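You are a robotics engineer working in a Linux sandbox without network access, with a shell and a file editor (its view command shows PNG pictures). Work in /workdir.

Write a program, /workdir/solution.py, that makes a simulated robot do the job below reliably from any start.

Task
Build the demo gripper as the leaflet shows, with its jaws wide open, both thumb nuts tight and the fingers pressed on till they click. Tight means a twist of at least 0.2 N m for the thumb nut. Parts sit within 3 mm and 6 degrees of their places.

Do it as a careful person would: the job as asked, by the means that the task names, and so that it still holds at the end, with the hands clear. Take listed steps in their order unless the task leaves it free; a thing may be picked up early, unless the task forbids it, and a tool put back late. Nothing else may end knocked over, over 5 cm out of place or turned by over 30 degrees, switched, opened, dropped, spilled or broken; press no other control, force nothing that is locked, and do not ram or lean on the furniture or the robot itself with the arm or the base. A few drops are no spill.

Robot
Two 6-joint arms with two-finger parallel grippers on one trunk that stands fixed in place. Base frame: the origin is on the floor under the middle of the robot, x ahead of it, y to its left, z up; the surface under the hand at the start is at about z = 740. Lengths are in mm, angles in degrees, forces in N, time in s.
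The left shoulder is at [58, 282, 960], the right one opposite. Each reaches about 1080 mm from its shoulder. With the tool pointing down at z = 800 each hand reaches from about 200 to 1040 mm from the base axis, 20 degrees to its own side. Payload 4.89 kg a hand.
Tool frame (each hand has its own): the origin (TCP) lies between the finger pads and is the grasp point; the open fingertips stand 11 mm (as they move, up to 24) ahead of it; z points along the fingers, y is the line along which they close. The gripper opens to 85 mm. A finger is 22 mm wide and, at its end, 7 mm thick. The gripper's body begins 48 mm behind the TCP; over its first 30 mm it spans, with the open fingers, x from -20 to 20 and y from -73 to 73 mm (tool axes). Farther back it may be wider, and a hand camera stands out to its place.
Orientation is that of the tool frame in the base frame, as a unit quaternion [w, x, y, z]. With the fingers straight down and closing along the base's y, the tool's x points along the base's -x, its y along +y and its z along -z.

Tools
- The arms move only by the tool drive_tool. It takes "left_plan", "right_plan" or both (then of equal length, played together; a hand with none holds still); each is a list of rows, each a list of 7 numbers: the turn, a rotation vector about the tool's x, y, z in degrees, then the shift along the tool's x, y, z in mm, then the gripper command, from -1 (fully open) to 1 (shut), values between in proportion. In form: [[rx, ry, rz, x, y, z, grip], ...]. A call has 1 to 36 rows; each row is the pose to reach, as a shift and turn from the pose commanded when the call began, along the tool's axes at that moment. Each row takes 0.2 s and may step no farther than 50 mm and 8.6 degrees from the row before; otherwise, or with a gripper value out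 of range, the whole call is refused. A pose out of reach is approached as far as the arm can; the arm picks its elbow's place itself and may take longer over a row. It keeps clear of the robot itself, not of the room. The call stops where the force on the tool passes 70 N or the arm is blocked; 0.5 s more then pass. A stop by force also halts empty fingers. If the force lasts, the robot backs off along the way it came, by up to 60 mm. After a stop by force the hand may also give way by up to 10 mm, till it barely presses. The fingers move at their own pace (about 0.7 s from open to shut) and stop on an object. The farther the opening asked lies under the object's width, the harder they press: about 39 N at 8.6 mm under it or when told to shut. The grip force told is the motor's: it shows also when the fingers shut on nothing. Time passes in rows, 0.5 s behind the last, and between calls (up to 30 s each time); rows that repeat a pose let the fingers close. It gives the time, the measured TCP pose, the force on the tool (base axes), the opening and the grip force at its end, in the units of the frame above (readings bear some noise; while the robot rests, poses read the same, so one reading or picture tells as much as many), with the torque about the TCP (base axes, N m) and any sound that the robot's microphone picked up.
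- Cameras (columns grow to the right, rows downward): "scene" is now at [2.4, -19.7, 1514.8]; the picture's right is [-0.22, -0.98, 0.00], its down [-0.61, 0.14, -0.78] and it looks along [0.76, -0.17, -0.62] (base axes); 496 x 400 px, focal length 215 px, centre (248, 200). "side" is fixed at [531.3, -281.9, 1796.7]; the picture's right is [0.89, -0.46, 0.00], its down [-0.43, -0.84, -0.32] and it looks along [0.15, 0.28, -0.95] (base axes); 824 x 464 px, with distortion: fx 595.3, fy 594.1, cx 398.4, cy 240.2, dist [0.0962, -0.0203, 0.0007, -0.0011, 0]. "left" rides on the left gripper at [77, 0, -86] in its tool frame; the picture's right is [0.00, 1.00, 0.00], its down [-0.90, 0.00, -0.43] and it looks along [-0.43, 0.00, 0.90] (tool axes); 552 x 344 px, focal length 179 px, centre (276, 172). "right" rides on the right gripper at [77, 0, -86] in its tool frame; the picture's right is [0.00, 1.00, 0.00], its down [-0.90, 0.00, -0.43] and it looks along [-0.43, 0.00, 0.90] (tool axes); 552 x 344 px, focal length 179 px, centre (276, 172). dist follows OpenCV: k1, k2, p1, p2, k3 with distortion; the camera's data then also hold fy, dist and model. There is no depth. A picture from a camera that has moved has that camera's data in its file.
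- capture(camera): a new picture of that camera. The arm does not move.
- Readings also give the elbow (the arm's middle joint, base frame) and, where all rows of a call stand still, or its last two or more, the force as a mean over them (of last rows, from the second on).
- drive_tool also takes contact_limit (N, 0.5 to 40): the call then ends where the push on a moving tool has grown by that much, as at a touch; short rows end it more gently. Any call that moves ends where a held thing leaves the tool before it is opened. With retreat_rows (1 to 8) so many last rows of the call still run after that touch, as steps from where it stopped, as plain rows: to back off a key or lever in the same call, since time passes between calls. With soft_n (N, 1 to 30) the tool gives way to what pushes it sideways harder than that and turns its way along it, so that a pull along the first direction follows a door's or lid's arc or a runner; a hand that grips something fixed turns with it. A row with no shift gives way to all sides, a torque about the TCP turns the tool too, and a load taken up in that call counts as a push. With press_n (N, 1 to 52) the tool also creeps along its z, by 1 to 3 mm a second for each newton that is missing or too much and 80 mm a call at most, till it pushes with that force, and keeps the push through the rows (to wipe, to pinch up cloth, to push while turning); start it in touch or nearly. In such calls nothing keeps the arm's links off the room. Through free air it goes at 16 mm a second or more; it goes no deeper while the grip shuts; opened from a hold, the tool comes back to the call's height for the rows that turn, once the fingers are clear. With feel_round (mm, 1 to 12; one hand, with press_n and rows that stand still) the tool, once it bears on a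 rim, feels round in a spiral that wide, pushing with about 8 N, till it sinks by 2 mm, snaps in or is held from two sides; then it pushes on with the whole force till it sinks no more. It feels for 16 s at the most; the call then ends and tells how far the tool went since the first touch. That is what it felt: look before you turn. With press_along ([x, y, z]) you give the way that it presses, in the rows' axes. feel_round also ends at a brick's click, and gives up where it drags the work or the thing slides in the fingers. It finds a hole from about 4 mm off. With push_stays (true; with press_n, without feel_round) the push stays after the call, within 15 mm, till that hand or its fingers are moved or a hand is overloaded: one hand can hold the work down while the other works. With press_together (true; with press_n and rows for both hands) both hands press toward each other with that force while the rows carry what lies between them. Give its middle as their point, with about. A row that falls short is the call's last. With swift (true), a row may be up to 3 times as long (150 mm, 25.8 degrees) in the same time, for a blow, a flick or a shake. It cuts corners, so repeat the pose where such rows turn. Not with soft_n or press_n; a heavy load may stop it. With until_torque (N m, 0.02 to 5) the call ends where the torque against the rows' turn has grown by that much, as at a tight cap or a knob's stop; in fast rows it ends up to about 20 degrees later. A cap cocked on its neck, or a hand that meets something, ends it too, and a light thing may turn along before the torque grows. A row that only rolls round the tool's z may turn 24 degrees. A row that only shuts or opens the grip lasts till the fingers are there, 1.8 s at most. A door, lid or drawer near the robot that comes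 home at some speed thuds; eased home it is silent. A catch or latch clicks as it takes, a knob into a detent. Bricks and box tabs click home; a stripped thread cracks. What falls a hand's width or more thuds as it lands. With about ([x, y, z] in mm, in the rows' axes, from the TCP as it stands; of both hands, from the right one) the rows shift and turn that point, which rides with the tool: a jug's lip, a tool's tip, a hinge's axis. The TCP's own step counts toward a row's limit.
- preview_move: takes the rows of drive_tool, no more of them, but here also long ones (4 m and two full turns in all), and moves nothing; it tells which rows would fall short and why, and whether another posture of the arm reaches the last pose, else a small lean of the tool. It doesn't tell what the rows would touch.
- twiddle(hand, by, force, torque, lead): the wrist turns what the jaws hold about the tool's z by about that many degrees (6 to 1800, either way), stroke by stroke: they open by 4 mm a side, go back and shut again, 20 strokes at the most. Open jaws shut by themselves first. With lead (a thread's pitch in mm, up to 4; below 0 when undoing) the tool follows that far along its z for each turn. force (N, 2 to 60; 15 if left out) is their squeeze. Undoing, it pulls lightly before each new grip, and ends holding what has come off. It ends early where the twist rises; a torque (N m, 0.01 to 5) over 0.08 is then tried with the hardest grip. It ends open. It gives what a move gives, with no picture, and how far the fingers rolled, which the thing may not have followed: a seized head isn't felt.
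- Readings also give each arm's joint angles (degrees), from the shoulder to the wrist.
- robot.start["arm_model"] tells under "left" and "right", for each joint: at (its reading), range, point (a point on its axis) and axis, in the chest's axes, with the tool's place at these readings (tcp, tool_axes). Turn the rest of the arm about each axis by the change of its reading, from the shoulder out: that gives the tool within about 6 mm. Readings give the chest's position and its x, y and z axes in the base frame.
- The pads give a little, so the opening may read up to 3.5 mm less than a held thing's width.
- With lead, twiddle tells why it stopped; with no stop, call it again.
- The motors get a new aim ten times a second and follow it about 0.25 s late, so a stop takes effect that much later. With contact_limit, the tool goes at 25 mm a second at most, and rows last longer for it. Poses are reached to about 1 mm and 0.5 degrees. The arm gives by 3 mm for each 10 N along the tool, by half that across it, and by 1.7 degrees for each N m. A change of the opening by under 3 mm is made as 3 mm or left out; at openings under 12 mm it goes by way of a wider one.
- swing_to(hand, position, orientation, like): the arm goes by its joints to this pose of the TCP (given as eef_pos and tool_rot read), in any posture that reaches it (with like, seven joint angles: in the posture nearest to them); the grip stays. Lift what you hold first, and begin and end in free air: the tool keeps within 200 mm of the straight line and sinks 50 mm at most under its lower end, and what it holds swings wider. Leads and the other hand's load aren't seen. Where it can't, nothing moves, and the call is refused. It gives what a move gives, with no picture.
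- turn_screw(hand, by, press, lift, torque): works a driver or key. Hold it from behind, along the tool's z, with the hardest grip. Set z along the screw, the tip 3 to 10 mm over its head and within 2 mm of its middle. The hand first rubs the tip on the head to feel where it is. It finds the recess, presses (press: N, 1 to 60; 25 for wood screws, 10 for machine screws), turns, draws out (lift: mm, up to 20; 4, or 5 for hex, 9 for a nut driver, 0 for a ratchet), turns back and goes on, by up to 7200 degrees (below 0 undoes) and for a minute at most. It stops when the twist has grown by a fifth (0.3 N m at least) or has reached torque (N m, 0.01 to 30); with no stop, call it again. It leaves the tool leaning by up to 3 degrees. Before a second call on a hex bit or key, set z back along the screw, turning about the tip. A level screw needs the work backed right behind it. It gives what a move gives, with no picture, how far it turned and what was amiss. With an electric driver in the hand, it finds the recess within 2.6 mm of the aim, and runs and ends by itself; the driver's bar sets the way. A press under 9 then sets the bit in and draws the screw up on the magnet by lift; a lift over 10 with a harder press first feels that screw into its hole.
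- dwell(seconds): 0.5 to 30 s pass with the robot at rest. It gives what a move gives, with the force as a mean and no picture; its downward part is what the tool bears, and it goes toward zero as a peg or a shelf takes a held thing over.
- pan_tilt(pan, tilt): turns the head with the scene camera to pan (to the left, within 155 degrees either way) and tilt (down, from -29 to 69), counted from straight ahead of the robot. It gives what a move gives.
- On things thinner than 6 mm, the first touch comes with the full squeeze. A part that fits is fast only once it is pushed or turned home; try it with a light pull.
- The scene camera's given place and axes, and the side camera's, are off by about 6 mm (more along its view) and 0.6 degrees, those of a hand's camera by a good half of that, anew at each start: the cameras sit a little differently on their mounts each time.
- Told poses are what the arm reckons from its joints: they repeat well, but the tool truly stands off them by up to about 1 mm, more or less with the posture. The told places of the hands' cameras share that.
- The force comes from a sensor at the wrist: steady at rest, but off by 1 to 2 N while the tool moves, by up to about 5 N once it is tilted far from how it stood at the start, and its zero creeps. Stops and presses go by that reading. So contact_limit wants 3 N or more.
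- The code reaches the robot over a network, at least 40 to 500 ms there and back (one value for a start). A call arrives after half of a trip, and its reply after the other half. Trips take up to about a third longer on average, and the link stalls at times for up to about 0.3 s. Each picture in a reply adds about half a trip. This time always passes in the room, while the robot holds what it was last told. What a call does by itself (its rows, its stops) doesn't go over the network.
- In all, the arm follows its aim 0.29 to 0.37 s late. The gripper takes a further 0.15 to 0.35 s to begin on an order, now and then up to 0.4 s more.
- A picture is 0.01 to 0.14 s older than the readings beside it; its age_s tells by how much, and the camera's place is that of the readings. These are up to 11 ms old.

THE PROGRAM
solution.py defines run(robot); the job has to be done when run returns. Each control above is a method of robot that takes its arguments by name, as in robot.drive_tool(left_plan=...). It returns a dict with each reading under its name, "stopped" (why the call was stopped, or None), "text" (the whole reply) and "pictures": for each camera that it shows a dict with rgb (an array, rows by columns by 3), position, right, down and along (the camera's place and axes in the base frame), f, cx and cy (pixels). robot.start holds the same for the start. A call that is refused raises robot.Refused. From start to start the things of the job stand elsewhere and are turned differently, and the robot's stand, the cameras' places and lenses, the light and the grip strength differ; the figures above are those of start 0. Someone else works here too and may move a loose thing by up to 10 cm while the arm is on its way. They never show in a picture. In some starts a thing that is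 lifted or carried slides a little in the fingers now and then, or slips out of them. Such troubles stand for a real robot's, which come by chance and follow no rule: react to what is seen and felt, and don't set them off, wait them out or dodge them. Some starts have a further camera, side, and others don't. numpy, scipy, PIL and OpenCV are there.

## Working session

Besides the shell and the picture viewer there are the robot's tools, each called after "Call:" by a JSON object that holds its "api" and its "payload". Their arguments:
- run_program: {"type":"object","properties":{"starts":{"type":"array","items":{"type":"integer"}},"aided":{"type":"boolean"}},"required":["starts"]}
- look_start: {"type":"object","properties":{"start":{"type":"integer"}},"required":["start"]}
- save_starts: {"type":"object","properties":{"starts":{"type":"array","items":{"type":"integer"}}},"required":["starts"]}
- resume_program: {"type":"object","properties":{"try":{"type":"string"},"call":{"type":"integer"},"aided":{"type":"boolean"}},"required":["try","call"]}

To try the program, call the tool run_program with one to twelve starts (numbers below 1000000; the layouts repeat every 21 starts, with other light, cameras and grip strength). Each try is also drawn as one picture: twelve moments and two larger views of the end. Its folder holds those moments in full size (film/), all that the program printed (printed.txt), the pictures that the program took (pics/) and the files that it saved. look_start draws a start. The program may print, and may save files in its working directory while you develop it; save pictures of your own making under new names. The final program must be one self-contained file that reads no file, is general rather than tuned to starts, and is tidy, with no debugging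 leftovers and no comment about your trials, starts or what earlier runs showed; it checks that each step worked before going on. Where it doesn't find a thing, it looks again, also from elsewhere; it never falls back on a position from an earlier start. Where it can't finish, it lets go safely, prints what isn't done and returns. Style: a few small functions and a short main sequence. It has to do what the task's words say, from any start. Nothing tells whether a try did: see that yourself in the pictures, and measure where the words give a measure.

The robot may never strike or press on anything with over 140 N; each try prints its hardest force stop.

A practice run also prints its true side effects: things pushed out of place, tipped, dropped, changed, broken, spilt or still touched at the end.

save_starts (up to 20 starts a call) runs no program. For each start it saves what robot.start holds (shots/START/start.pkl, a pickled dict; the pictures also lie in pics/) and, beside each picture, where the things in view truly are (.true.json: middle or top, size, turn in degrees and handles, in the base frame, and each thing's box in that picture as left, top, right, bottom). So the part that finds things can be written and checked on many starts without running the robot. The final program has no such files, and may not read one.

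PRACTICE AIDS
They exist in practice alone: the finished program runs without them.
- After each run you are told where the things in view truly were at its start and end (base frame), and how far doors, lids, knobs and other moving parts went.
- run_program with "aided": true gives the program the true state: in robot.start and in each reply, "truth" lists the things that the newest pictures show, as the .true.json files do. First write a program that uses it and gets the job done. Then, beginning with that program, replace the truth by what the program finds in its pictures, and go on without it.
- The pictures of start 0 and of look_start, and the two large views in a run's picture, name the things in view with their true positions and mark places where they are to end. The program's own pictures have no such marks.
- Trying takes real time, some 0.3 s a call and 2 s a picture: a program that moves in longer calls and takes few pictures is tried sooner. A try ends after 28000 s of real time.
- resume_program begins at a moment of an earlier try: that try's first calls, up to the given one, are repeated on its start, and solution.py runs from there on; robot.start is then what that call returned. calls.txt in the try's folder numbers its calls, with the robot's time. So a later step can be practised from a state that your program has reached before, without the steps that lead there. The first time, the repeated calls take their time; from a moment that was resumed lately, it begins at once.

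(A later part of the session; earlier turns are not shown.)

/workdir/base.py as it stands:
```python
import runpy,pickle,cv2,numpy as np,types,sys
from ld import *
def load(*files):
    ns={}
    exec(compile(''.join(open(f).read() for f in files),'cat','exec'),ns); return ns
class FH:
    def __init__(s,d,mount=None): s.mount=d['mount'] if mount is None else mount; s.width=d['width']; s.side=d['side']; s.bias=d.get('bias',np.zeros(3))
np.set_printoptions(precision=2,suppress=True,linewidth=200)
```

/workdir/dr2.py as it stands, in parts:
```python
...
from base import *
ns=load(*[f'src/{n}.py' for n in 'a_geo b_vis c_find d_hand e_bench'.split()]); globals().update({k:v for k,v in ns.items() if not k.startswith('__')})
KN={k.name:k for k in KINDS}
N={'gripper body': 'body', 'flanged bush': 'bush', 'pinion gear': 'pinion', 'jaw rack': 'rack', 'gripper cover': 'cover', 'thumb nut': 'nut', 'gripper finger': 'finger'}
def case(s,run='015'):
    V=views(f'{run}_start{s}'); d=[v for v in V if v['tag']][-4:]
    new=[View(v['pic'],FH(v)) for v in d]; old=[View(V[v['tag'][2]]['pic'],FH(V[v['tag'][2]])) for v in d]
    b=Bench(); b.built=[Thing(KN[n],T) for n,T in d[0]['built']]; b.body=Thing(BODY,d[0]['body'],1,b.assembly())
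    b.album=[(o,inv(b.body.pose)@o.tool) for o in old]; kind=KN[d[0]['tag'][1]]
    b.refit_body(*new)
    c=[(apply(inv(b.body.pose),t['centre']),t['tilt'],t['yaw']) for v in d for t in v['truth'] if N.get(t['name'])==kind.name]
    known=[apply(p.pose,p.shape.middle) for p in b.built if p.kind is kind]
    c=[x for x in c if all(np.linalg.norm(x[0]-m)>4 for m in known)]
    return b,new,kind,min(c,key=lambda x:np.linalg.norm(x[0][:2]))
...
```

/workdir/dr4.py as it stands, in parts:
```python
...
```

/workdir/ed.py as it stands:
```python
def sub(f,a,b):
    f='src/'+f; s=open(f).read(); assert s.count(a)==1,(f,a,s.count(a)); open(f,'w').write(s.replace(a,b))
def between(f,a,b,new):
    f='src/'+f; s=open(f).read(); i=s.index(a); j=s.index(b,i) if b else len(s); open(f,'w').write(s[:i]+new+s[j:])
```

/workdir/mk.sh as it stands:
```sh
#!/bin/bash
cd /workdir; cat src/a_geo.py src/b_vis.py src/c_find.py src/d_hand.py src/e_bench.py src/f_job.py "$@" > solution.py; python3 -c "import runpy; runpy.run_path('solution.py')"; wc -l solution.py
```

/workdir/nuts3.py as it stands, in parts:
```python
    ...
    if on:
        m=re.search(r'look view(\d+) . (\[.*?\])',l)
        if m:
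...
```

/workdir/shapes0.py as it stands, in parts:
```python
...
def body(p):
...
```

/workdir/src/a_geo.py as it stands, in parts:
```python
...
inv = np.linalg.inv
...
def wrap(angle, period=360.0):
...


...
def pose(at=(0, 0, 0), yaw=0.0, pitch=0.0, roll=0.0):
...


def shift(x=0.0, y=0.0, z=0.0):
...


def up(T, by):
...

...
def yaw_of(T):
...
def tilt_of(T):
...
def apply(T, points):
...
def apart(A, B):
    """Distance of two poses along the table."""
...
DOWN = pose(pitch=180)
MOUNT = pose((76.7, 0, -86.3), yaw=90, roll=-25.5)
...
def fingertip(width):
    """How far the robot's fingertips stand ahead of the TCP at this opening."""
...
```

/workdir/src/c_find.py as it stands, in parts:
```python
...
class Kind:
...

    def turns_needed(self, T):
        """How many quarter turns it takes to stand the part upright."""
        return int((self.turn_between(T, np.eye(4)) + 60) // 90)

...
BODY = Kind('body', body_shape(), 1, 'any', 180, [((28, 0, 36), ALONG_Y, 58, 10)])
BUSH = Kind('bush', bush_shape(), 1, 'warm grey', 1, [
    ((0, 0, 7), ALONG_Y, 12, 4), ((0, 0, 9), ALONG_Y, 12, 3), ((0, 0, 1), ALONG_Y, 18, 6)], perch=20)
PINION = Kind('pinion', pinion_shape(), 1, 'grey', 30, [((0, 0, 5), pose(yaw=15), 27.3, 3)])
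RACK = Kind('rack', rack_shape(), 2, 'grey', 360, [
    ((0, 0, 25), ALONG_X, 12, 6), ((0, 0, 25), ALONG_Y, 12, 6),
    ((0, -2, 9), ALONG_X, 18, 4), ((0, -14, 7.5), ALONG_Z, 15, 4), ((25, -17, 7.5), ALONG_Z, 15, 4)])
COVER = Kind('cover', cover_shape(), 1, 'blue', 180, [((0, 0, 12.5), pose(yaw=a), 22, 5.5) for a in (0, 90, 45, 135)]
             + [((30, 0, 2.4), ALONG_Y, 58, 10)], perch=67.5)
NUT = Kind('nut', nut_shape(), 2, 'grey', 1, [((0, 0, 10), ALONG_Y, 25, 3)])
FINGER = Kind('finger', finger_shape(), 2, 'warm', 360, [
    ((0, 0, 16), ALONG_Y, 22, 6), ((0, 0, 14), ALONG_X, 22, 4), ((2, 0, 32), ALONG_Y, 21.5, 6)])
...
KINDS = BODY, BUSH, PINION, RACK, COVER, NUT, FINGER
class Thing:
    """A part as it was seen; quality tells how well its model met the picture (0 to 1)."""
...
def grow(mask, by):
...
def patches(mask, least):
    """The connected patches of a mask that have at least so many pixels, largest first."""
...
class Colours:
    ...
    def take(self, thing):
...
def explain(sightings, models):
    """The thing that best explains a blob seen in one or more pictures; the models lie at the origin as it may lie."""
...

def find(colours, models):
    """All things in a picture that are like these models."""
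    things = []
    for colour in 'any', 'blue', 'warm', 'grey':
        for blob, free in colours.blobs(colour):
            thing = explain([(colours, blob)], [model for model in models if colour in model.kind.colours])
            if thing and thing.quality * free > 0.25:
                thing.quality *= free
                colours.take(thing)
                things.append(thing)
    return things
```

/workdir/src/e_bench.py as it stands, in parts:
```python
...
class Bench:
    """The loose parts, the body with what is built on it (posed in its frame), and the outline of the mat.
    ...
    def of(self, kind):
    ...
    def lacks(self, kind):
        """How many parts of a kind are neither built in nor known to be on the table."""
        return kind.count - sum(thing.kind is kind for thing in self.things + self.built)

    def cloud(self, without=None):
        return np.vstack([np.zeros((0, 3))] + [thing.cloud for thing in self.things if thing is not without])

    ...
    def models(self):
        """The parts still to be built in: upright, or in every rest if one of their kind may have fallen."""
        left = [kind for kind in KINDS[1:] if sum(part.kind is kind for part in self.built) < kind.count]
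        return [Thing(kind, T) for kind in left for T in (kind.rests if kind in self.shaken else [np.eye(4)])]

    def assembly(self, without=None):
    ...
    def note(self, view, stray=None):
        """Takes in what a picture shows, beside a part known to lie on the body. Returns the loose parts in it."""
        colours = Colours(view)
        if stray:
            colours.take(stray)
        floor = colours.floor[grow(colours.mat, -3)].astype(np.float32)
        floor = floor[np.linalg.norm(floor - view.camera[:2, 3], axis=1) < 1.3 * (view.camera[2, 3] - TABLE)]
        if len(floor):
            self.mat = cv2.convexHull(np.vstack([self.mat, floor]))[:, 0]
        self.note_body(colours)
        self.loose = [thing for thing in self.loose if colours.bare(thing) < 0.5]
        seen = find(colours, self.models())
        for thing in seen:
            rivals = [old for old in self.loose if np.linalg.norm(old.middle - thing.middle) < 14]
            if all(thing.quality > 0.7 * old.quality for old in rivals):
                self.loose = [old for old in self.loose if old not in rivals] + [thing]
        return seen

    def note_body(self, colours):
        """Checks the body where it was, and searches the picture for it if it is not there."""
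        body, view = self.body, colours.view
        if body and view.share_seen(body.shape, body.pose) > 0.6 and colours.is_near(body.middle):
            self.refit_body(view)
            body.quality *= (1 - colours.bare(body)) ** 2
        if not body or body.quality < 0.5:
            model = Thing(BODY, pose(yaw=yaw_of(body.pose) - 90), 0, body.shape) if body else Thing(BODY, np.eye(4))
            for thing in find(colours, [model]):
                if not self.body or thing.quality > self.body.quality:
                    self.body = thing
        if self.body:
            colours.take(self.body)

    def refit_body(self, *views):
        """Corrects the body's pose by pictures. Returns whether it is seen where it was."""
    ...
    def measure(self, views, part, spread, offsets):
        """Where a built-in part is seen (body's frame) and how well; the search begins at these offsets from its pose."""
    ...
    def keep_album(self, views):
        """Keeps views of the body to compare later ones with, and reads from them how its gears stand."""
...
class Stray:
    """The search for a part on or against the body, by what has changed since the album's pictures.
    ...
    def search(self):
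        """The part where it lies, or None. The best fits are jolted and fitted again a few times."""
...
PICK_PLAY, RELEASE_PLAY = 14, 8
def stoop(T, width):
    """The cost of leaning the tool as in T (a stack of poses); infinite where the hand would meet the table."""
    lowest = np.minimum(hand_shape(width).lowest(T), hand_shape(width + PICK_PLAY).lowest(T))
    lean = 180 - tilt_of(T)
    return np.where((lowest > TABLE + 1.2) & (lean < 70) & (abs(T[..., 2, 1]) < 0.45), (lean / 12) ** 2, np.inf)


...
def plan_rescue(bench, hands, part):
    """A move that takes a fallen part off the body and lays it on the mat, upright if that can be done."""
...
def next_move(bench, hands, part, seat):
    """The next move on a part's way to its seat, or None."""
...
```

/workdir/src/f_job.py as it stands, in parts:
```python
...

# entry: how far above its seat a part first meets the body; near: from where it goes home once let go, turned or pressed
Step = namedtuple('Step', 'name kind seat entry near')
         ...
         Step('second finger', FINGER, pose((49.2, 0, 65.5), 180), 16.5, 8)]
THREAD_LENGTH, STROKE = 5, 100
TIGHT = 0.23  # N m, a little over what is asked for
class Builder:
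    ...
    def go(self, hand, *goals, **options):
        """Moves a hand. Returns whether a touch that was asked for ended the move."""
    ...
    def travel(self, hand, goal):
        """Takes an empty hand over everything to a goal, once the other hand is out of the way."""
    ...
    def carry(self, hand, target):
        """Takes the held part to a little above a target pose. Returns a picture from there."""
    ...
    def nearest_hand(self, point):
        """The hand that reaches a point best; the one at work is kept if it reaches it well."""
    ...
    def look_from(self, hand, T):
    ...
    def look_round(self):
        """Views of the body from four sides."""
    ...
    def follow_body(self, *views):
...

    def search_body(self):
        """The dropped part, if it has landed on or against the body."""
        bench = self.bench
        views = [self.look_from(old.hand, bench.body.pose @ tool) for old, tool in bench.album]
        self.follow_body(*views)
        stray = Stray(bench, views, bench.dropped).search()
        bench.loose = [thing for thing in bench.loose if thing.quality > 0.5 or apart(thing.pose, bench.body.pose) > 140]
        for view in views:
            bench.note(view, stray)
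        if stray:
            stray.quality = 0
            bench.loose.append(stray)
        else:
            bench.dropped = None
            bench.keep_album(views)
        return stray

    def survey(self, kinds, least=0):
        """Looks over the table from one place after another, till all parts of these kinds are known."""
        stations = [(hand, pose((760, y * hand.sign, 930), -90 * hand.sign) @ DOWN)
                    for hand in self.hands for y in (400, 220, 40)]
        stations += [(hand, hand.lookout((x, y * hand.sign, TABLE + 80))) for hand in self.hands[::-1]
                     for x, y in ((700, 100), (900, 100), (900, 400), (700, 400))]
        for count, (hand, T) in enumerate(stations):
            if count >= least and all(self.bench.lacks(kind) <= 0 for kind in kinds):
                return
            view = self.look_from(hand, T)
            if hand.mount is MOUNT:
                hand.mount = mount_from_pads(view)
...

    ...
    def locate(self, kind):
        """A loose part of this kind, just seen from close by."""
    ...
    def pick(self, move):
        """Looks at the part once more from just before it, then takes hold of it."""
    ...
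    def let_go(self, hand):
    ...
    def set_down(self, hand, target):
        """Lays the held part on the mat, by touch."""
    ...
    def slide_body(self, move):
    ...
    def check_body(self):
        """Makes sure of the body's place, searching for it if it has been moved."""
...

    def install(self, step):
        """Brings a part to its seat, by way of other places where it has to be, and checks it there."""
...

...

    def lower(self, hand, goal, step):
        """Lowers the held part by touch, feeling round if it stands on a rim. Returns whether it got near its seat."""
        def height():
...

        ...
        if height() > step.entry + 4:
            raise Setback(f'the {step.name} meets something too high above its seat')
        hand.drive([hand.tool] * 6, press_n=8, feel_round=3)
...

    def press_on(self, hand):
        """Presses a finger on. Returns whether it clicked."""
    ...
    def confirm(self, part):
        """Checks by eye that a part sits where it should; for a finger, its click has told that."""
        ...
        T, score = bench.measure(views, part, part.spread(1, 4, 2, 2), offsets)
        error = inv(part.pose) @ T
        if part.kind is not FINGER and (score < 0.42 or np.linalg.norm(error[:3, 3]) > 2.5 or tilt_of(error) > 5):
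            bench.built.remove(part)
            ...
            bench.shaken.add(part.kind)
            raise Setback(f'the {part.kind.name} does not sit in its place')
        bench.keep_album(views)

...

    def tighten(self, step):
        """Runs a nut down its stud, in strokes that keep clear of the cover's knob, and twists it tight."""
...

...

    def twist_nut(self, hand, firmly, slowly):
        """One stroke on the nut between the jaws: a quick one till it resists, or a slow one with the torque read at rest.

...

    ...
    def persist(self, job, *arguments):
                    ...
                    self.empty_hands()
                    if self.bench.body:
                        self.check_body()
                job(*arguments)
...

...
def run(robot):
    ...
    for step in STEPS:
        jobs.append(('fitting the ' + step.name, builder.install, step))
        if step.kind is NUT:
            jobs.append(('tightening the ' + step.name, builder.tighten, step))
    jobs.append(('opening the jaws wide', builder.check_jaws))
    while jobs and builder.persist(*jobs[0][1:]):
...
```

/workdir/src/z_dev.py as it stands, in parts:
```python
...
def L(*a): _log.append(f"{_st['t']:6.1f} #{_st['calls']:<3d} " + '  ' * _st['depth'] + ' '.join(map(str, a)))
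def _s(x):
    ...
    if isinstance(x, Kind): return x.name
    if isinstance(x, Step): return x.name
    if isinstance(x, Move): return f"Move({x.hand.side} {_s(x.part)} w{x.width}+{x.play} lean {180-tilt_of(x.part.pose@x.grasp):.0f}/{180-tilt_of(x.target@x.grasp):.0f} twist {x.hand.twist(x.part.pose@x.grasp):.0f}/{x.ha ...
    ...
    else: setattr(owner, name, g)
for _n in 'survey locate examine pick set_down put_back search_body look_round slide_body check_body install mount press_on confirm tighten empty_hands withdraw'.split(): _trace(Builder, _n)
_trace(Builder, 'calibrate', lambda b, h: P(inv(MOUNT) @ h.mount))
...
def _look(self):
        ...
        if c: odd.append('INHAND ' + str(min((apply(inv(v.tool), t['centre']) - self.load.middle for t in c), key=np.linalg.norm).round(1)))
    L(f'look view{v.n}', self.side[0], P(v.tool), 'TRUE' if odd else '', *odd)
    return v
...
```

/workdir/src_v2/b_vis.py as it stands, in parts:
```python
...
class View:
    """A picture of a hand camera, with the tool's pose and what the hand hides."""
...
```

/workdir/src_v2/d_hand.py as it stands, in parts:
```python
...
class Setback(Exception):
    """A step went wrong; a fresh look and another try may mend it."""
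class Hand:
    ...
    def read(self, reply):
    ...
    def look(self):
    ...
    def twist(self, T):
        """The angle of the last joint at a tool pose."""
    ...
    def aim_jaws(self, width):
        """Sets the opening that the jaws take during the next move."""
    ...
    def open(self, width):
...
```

View /workdir/v/s.png

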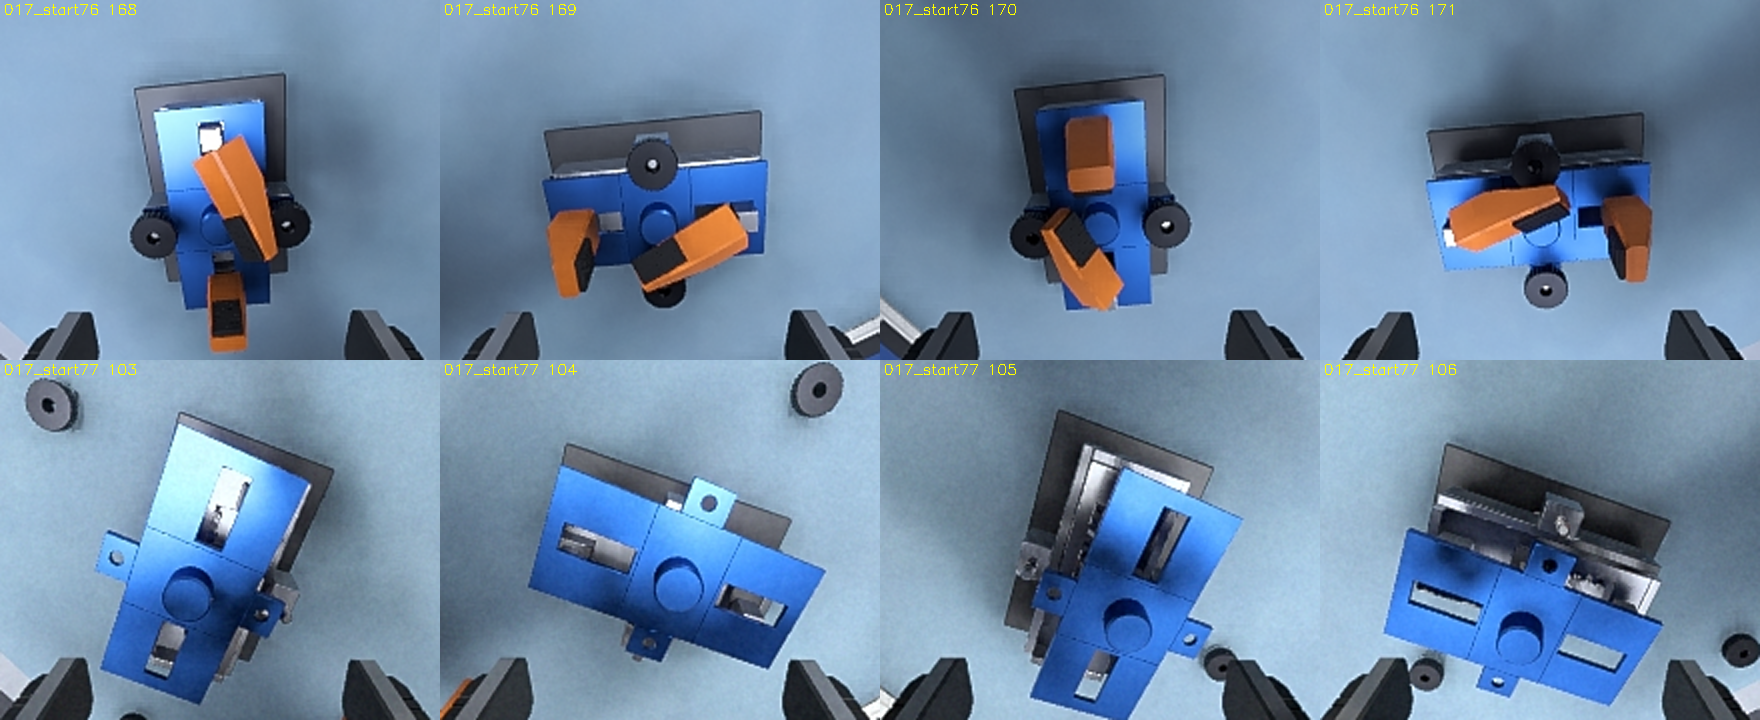

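```bash
cd /workdir && cat > e3.py <<'E'
from ed import *
between('f_job.py','# entry: how far','THREAD_LENGTH, STROKE','''# A part's seat in the body's frame (a second one lies opposite), how far above it the part first
# meets the body, and from how near it goes home once it is let go, turned or pressed.
Step = namedtuple('Step', 'kind seat entry near')
STEPS = [Step(BUSH, shift(z=47), 11.3, 5),
         Step(PINION, shift(z=49), 9.3, 4),
         Step(RACK, shift(-49.2, 0, 45), 14.5, 2.5),
         Step(COVER, shift(z=60), 22, 4),
         Step(NUT, shift(0, 37.1, 70), 8.2, 3),
         Step(FINGER, shift(-49.2, 0, 65.5), 16.5, 8)]
''')
sub('f_job.py',"THREAD_LENGTH, STROKE = 5, 100","THREAD_LENGTH, STROKE = 5, 100  # a nut is run down this far from its seat, by so many degrees at a time")
sub('c_find.py','''    def turns_needed(self, T):''','''    def sits(self, T, seat):
        error = inv(seat) @ T
        square = self.round or abs(wrap(yaw_of(error), self.period)) < 5
        return square and tilt_of(error) < 5 and np.linalg.norm(error[:3, 3]) < 2.5

    def turns_needed(self, T):''')
sub('e_bench.py','''    def cloud(self, without=None):''','''    def fitted(self, kind):
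        return [part for part in self.built if part.kind is kind]

    def vacant(self, kind, seat):
        """Which of a seat and the one opposite have no part of this kind in them."""
        return [T for T in (seat, pose(yaw=180) @ seat) if all(apart(T, part.pose) > 10 for part in self.fitted(kind))]

    def build(self, parts):
        self.built = parts
        self.body.shape = self.assembly()

    def cloud(self, without=None):''')
sub('e_bench.py',"return kind.count - sum(thing.kind is kind for thing in self.things + self.built)","return kind.count - len(self.of(kind) + self.fitted(kind))")
sub('e_bench.py',"if sum(part.kind is kind for part in self.built) < kind.count]","if len(self.fitted(kind)) < kind.count]")
sub('e_bench.py','''        if stray:
            colours.take(stray)
''','')
sub('e_bench.py','''        self.note_body(colours)
''','''        if stray:
            colours.take(stray)
        else:
            self.note_body(colours)
        if self.body:
            colours.take(self.body)
''')
sub('e_bench.py','''                    self.body = thing
        if self.body:
            colours.take(self.body)
''','''                    self.body = thing
''')
between('f_job.py','    def search_body(self','    def survey(','''    def search_body(self):
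        """The dropped part, if it has landed on or against the body."""
        bench = self.bench
        views = [self.look_from(old.hand, bench.body.pose @ tool) for old, tool in bench.album]
        in_place, stray = bench.refit_body(*views), Stray(bench, views, bench.dropped).search()
        if not in_place and not stray:
            self.check_body()
            raise Setback('the body is not where it was seen')
        bench.loose = [thing for thing in bench.loose if thing.quality > 0.5 or apart(thing.pose, bench.body.pose) > 140]
        for view in views:
            bench.note(view, stray)
        if not stray:
            bench.dropped = None
            bench.keep_album(views)
        return stray

''')
between('f_job.py','    def install(self','    def lower(','''    def install(self, step, number):
        """Brings the first or second part of a kind to a seat, by way of other places where it has to be."""
        bench, kind = self.bench, step.kind
        for _ in range(14):
            if len(bench.fitted(kind)) == number:
                return self.confirm(bench.built[-1])
            seats = bench.vacant(kind, step.seat)
            if stray := bench.dropped and self.search_body():
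                if stray.kind is kind and self.adopt(stray, seats):
                    return None
                bench.loose.append(stray)
                stray.quality, move = 0, plan_rescue(bench, self.hands, stray)
            else:
                entrance = seats[0] @ shift(bench.inward * (kind in (RACK, FINGER)))
                move = next_move(bench, self.hands, self.locate(kind), entrance)
            if not move:
                break
            self.pick(move)
            if move.final:
                self.mount(move.hand, step, seats[0])
            elif move.part is bench.body:
                self.slide_body(move)
            else:
                self.set_down(move.hand, move.target)
        raise Setback(f'the {kind.name} cannot be got at')

    def adopt(self, stray, seats):
        """Counts a part as built in if it has fallen right into a seat. A finger has not clicked by that."""
        bench = self.bench
        for seat in seats:
            if stray.kind is not FINGER and stray.kind.sits(stray.pose, bench.body.pose @ seat):
                bench.build(bench.built + [Thing(stray.kind, seat)])
                bench.dropped = None
                bench.keep_album(self.look_round())
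                return True
        return False

    def mount(self, hand, step, seat):
        """Carries the held part over its seat, lowers it, makes it fast, draws a jaw outward and lets go."""
        bench, load = self.bench, hand.load
        entrance = inv(bench.body.pose) @ hand.job.target
        for _ in range(3):
            self.follow_body(self.carry(hand, bench.body.pose @ entrance))
            goal = bench.body.pose @ entrance @ inv(load.pose)
            self.go(hand, up(goal, max(step.entry + 8, hand.tool[2, 3] - goal[2, 3])), up(goal, step.entry + 8), step=15)
            if self.lower(hand, goal, step) and (step.kind is not FINGER or self.press_on(hand)):
                break
        else:
            raise Setback(f'the {step.kind.name} does not go on')
        hand.load = None
        bench.build(bench.built + [Thing(step.kind, seat)])
        outward = (bench.body.pose @ seat @ inv(load.pose) - hand.tool)[:2, 3]
        if step.kind in (RACK, FINGER) and np.linalg.norm(outward) > 1.2:
            self.go(hand, shift(*outward) @ hand.tool, step=1)
        self.let_go(hand)

''')
sub('f_job.py',"raise Setback(f'the {step.name} meets","raise Setback(f'the {step.kind.name} meets")
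between('f_job.py','        error = inv(part.pose) @ T\n        if part.kind is not FINGER',"            raise Setback(f'the {part.kind.name} does not sit",'''        if part.kind is not FINGER and (score < 0.42 or not part.kind.sits(T, part.pose)):
            bench.build(bench.built[:-1])
            bench.dropped = part.kind
            bench.shaken.add(part.kind)
''')
between('f_job.py','    def tighten(','    def twist_nut','''    def tighten(self, seat):
        """Runs the last nut down its stud, in strokes that keep clear of the cover's knob, and twists it tight."""
        bench = self.bench
        nut, end = bench.built[-1], seat[2, 3] - THREAD_LENGTH
        stud = (*nut.pose[:2, 3], end + 7.5)
        hand = self.nearest_hand(apply(bench.body.pose, stud))
        middles = [pose(stud, yaw) @ DOWN @ shift(z=-fingertip(25)) for yaw in (90, -90)]
        grasp = min(middles, key=lambda G: abs(hand.twist(bench.body.pose @ G))) @ pose(yaw=-STROKE / 2)
        hand.aim_jaws(25 + RELEASE_PLAY)
        self.travel(hand, up(bench.body.pose @ grasp, 22))
        free_strokes = (self.look_at_nut(hand, nut) - end) * 360 / STROKE
        start, resists = bench.body.pose @ grasp, False
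        self.go(hand, up(start, 22))
        if self.go(hand, start, step=3, contact_limit=8):
            raise Setback('the hand met something on its way to the nut')
        for stroke in range(40):
            resists, torque = self.twist_nut(hand, firmly=resists or stroke >= free_strokes, slowly=resists)
            if self.look_at_nut(hand, nut) < end + 2 and torque > TIGHT:
                return bench.keep_album(self.look_round())
            drift = inv(start) @ bench.body.pose @ grasp
            if np.linalg.norm(drift[:3, 3]) > 2 or abs(yaw_of(drift)) > 2:
                start = start @ drift
            self.go(hand, start)
        raise Setback('the nut does not get tight')

    def look_at_nut(self, hand, nut):
        """Follows the body and a nut on its stud by a picture. Returns the nut's height."""
        bench, view = self.bench, hand.look()
        self.follow_body(view)
        nut.pose, _ = bench.measure([view], nut, [0, 0, 2, 0, 0, 0], [shift(z=z) for z in (0, -2.5, 2.5)])
        bench.build(bench.built)
        return nut.pose[2, 3]

''')
sub('f_job.py',"                    if self.bench.body:\n","                    if self.bench.body and not self.bench.dropped:\n")
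sub('f_job.py','''        jobs.append(('fitting the ' + step.name, builder.install, step))
        if step.kind is NUT:
            jobs.append(('tightening the ' + step.name, builder.tighten, step))
''','''        for number in range(1, step.kind.count + 1):
            jobs.append((f'fitting {step.kind.name} {number}', builder.install, step, number))
            if step.kind is NUT:
                jobs.append((f'tightening nut {number}', builder.tighten, step.seat))
''')
sub('z_dev.py',"if isinstance(x, Step): return x.name","if isinstance(x, Step): return x.kind.name")
sub('z_dev.py',"put_back search_body","put_back adopt search_body")
E
python3 e3.py; ./mk.sh src/z_dev.py src/y_drop.py; grep -h -A8 'lower .*nut' runs/016*/log.txt | grep -e '->' | head -12;  grep -h -A8 'lower .*finger' runs/016*/log.txt | grep -e '->' | head -6
sed -i "s/def case(s,run='015'):/def case(s,run='015',first=None):\n    if ':' in s: run,s,first=s.split(':')/; s/d=\[v for v in V if v\['tag'\]\]\[-4:\]/d=V[int(first):int(first)+4] if first else [v for v in V if v['tag']][-4:]/" dr2.py
export OMP_NUM_THREADS=1 OPENBLAS_NUM_THREADS=1; python3 dr3.py v/s.png 017:76:168 > o1.txt & python3 dr3.py v/s2.png 017:77:103 > o2.txt; wait; cat o1.txt o2.txt; python3 dr4.py 017:77:103;  sed -i 's/abs(T\[..., 2, 1\]) < 0.45/abs(T[..., 2, 1]) < 0.7/' src/e_bench.py; python3 dr4.py 017:76:168; sed -i 's/abs(T\[..., 2, 1\]) < 0.7/abs(T[..., 2, 1]) < 0.45/' src/e_bench.py
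```

```text
1736 solution.py
 631.9 #235       -> True [0.5 -0.1 -5.1] r[-0.1  0.1 -0.2] 
1055.3 #391       -> True [0.4 0.0 -5.5] r[ 0.2 -0.3  0.1] 
 406.4 #172       -> True [-0.5 0.2 -5.6] r[ 0.   0.1 -0.1] 
 764.3 #337       -> True [-0.0 0.3 -5.3] r[-0.3  0.1 -0.2] 
 405.3 #175       -> True [0.1 0.1 -5.3] r[0.1 0.2 0. ] 
 813.9 #350       -> True [-0.0 0.2 -5.1] r[ 0.1 -0.1  0.2] 
 483.2 #197       -> True [0.3 -0.0 -5.4] r[ 0.1  0.1 -0. ] 
 875.4 #362       -> True [0.8 -0.2 -5.3] r[ 0.2 -0.1  0.1] 
 466.2 #189       -> True [0.3 0.1 -5.4] r[ 0.2  0.  -0.1] 
 839.7 #352       -> True [0.3 -0.1 -5.6] r[ 0.1 -0.1  0.2] 
 371.0 #164       -> True [-0.1 -0.2 -5.4] r[-0.  -0.1  0.1] 
 736.3 #321       -> True [-0.2 0.1 -5.5] r[-0.2 -0.2 -0. ] 
1477.2 #543       -> True [-0.2 -0.5 -0.5] r[ 0.3 -0.  -0. ] 
1480.3 #544       -> True  
1592.6 #586       -> True [0.3 -0.1 -0.4] r[ 0.1  0.1 -0. ] 
1595.8 #587       -> True  
1117.8 #492       -> True [-0.5 -0.1 -1.0] r[ 0.2 -0.2  0.1] 
1120.4 #493       -> True  
017:76:168 finger (array([ 14.43, -14.37,  83.  ]), 81, 167.0) -> (array([ 15.7, -13.8,  84. ]), 81, np.float64(0.76)) 60
017:77:103 cover (array([ 3.99, 15.09, 90.  ]), 3, -146.0) -> (array([ 4. , 15.6, 90.9]), 3, np.float64(0.82)) 60
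017:77:103 cover (array([ 3.99, 15.09, 90.  ]), 3, -146.0) ('cover', 'right', 22, 14, 'lean', 3, 0, 'target tilt', 0, 'tip', array([-0.,  0.,  7.])) 2
017:76:168 finger (array([ 14.43, -14.37,  83.  ]), 81, 167.0) None 4
```

```bash
cd /workdir && grep -n 'abs(T\[..., 2, 1\])' src/e_bench.py && grep -n 'def adopt\|def install\|def search_body\|def tighten\|def sits\|def vacant' src/*.py && ls runs | tail -3 && wc -l solution.py src/*.py
```

```text
230:    return np.where((lowest > TABLE + 1.2) & (lean < 70) & (abs(T[..., 2, 1]) < 0.45), (lean / 12) ** 2, np.inf)
src/c_find.py:31:    def sits(self, T, seat):
src/e_bench.py:36:    def vacant(self, kind, seat):
src/f_job.py:96:    def search_body(self):
src/f_job.py:256:    def install(self, step, number):
src/f_job.py:282:    def adopt(self, stray, seats):
src/f_job.py:352:    def tighten(self, seat):
017_start78
017_start79
017_start80
  1736 solution.py
   253 src/a_geo.py
   160 src/b_vis.py
   244 src/c_find.py
   124 src/d_hand.py
   370 src/e_bench.py
   446 src/f_job.py
    18 src/y_drop.py
   121 src/z_dev.py
  3472 total
```

```bash
cd /workdir && cat > e3.py <<'E'
from ed import *
between('c_find.py','def find(colours',None,'''def find(colours, models):
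    """All things in a picture that are like these models. What is left of a blob beside one is searched again."""
    things = []
    for colour in 'any', 'blue', 'warm', 'grey':
        blobs = list(colours.blobs(colour))
        for blob, free in blobs:
            thing = explain([(colours, blob)], [model for model in models if colour in model.kind.colours])
            if thing and thing.quality * free > 0.25:
                thing.quality *= free
                colours.take(thing)
                things.append(thing)
                blobs += [(rest, free) for rest in patches(grow(grow(blob & ~colours.taken, -2), 2), 60)]
    return things
''')
E
python3 e3.py; cat > f2.py <<'E'
import sys,time
from dr2 import *
ns0={}; src=''.join(open(f'src/{n}.py').read() for n in 'a_geo b_vis c_find d_hand e_bench'.split())
import re
exec(src.replace("blobs += [(rest, free)","SECOND.append(thing); blobs += [(rest, free)").replace("for blob, free in blobs:\n","n0=len(blobs)\n        for ib,(blob, free) in enumerate(blobs):\n").replace("things.append(thing)\n","things.append(thing); thing.second=ib>=n0\n"),ns0); ns0['SECOND']=[]
globals().update({k:v for k,v in ns0.items() if not k.startswith('__')}); KN={k.name:k for k in KINDS}
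tot=fp=0
for run in sys.argv[1:]:
    V=views(run); idx=[int(re.search(r'look view(\d+)',a).group(1)) for L in [open(f'runs/{run}/log.txt').read().split('\n')] for a,b in zip(L,L[1:]) if 'look view' in a and b.strip().endswith('note')]
    for i in idx:
        d=V[i]
        if np.allclose(d['mount'],MOUNT): continue
        v=View(d['pic'],FH(d)); b=Bench(); b.built=[Thing(KN[n],T) for n,T in d['built']]
        if d['body'] is not None: b.body=Thing(BODY,d['body'],1,b.assembly())
        for t in b.note(v):
            e=min([np.linalg.norm(t.middle-x['centre']) for x in d['truth'] if N.get(x['name'])==t.kind.name],default=99); tot+=1; fp+=e>10
            if getattr(t,'second',0) or e>10: print(run,i,t.kind.name,'second' if t.second else '',round(t.quality,2),'err',round(e))
print(tot,fp)
E
export OMP_NUM_THREADS=1 OPENBLAS_NUM_THREADS=1; timeout 560 python3 f2.py 016_start69 016_start70 016_start71 017_start75 014_start52 014_start53 014_start54 > o1.txt & timeout 560 python3 f2.py 016_start72 016_start73 016_start74 017_start80 014_start46 014_start47 014_start48 > o2.txt; wait; cat o1.txt o2.txt
```

```text
016_start69 2 bush  0.31 err 251
016_start71 36 nut second 0.29 err 349
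017_start75 1 nut second 0.67 err 2
017_start75 4 nut  0.26 err 176
017_start75 42 nut  0.32 err 241
017_start75 83 finger  0.32 err 26
017_start75 132 finger  0.29 err 28
017_start75 163 finger  0.32 err 26
017_start75 181 finger  0.38 err 20
017_start75 181 finger second 0.34 err 25
014_start52 206 finger second 0.38 err 1
014_start52 234 finger  0.35 err 20
014_start52 252 finger  0.37 err 26
014_start54 1 nut second 0.7 err 3
014_start54 4 nut  0.3 err 177
448 12
017_start80 4 pinion second 0.3 err 1
014_start46 4 nut  0.27 err 154
014_start48 2 bush  0.29 err 63
368 2
```

```bash
cd /workdir && sed -i '/^Builder.tighten = /d' src/y_drop.py && ./mk.sh src/z_dev.py src/y_drop.py
```

```text
1737 solution.py
```

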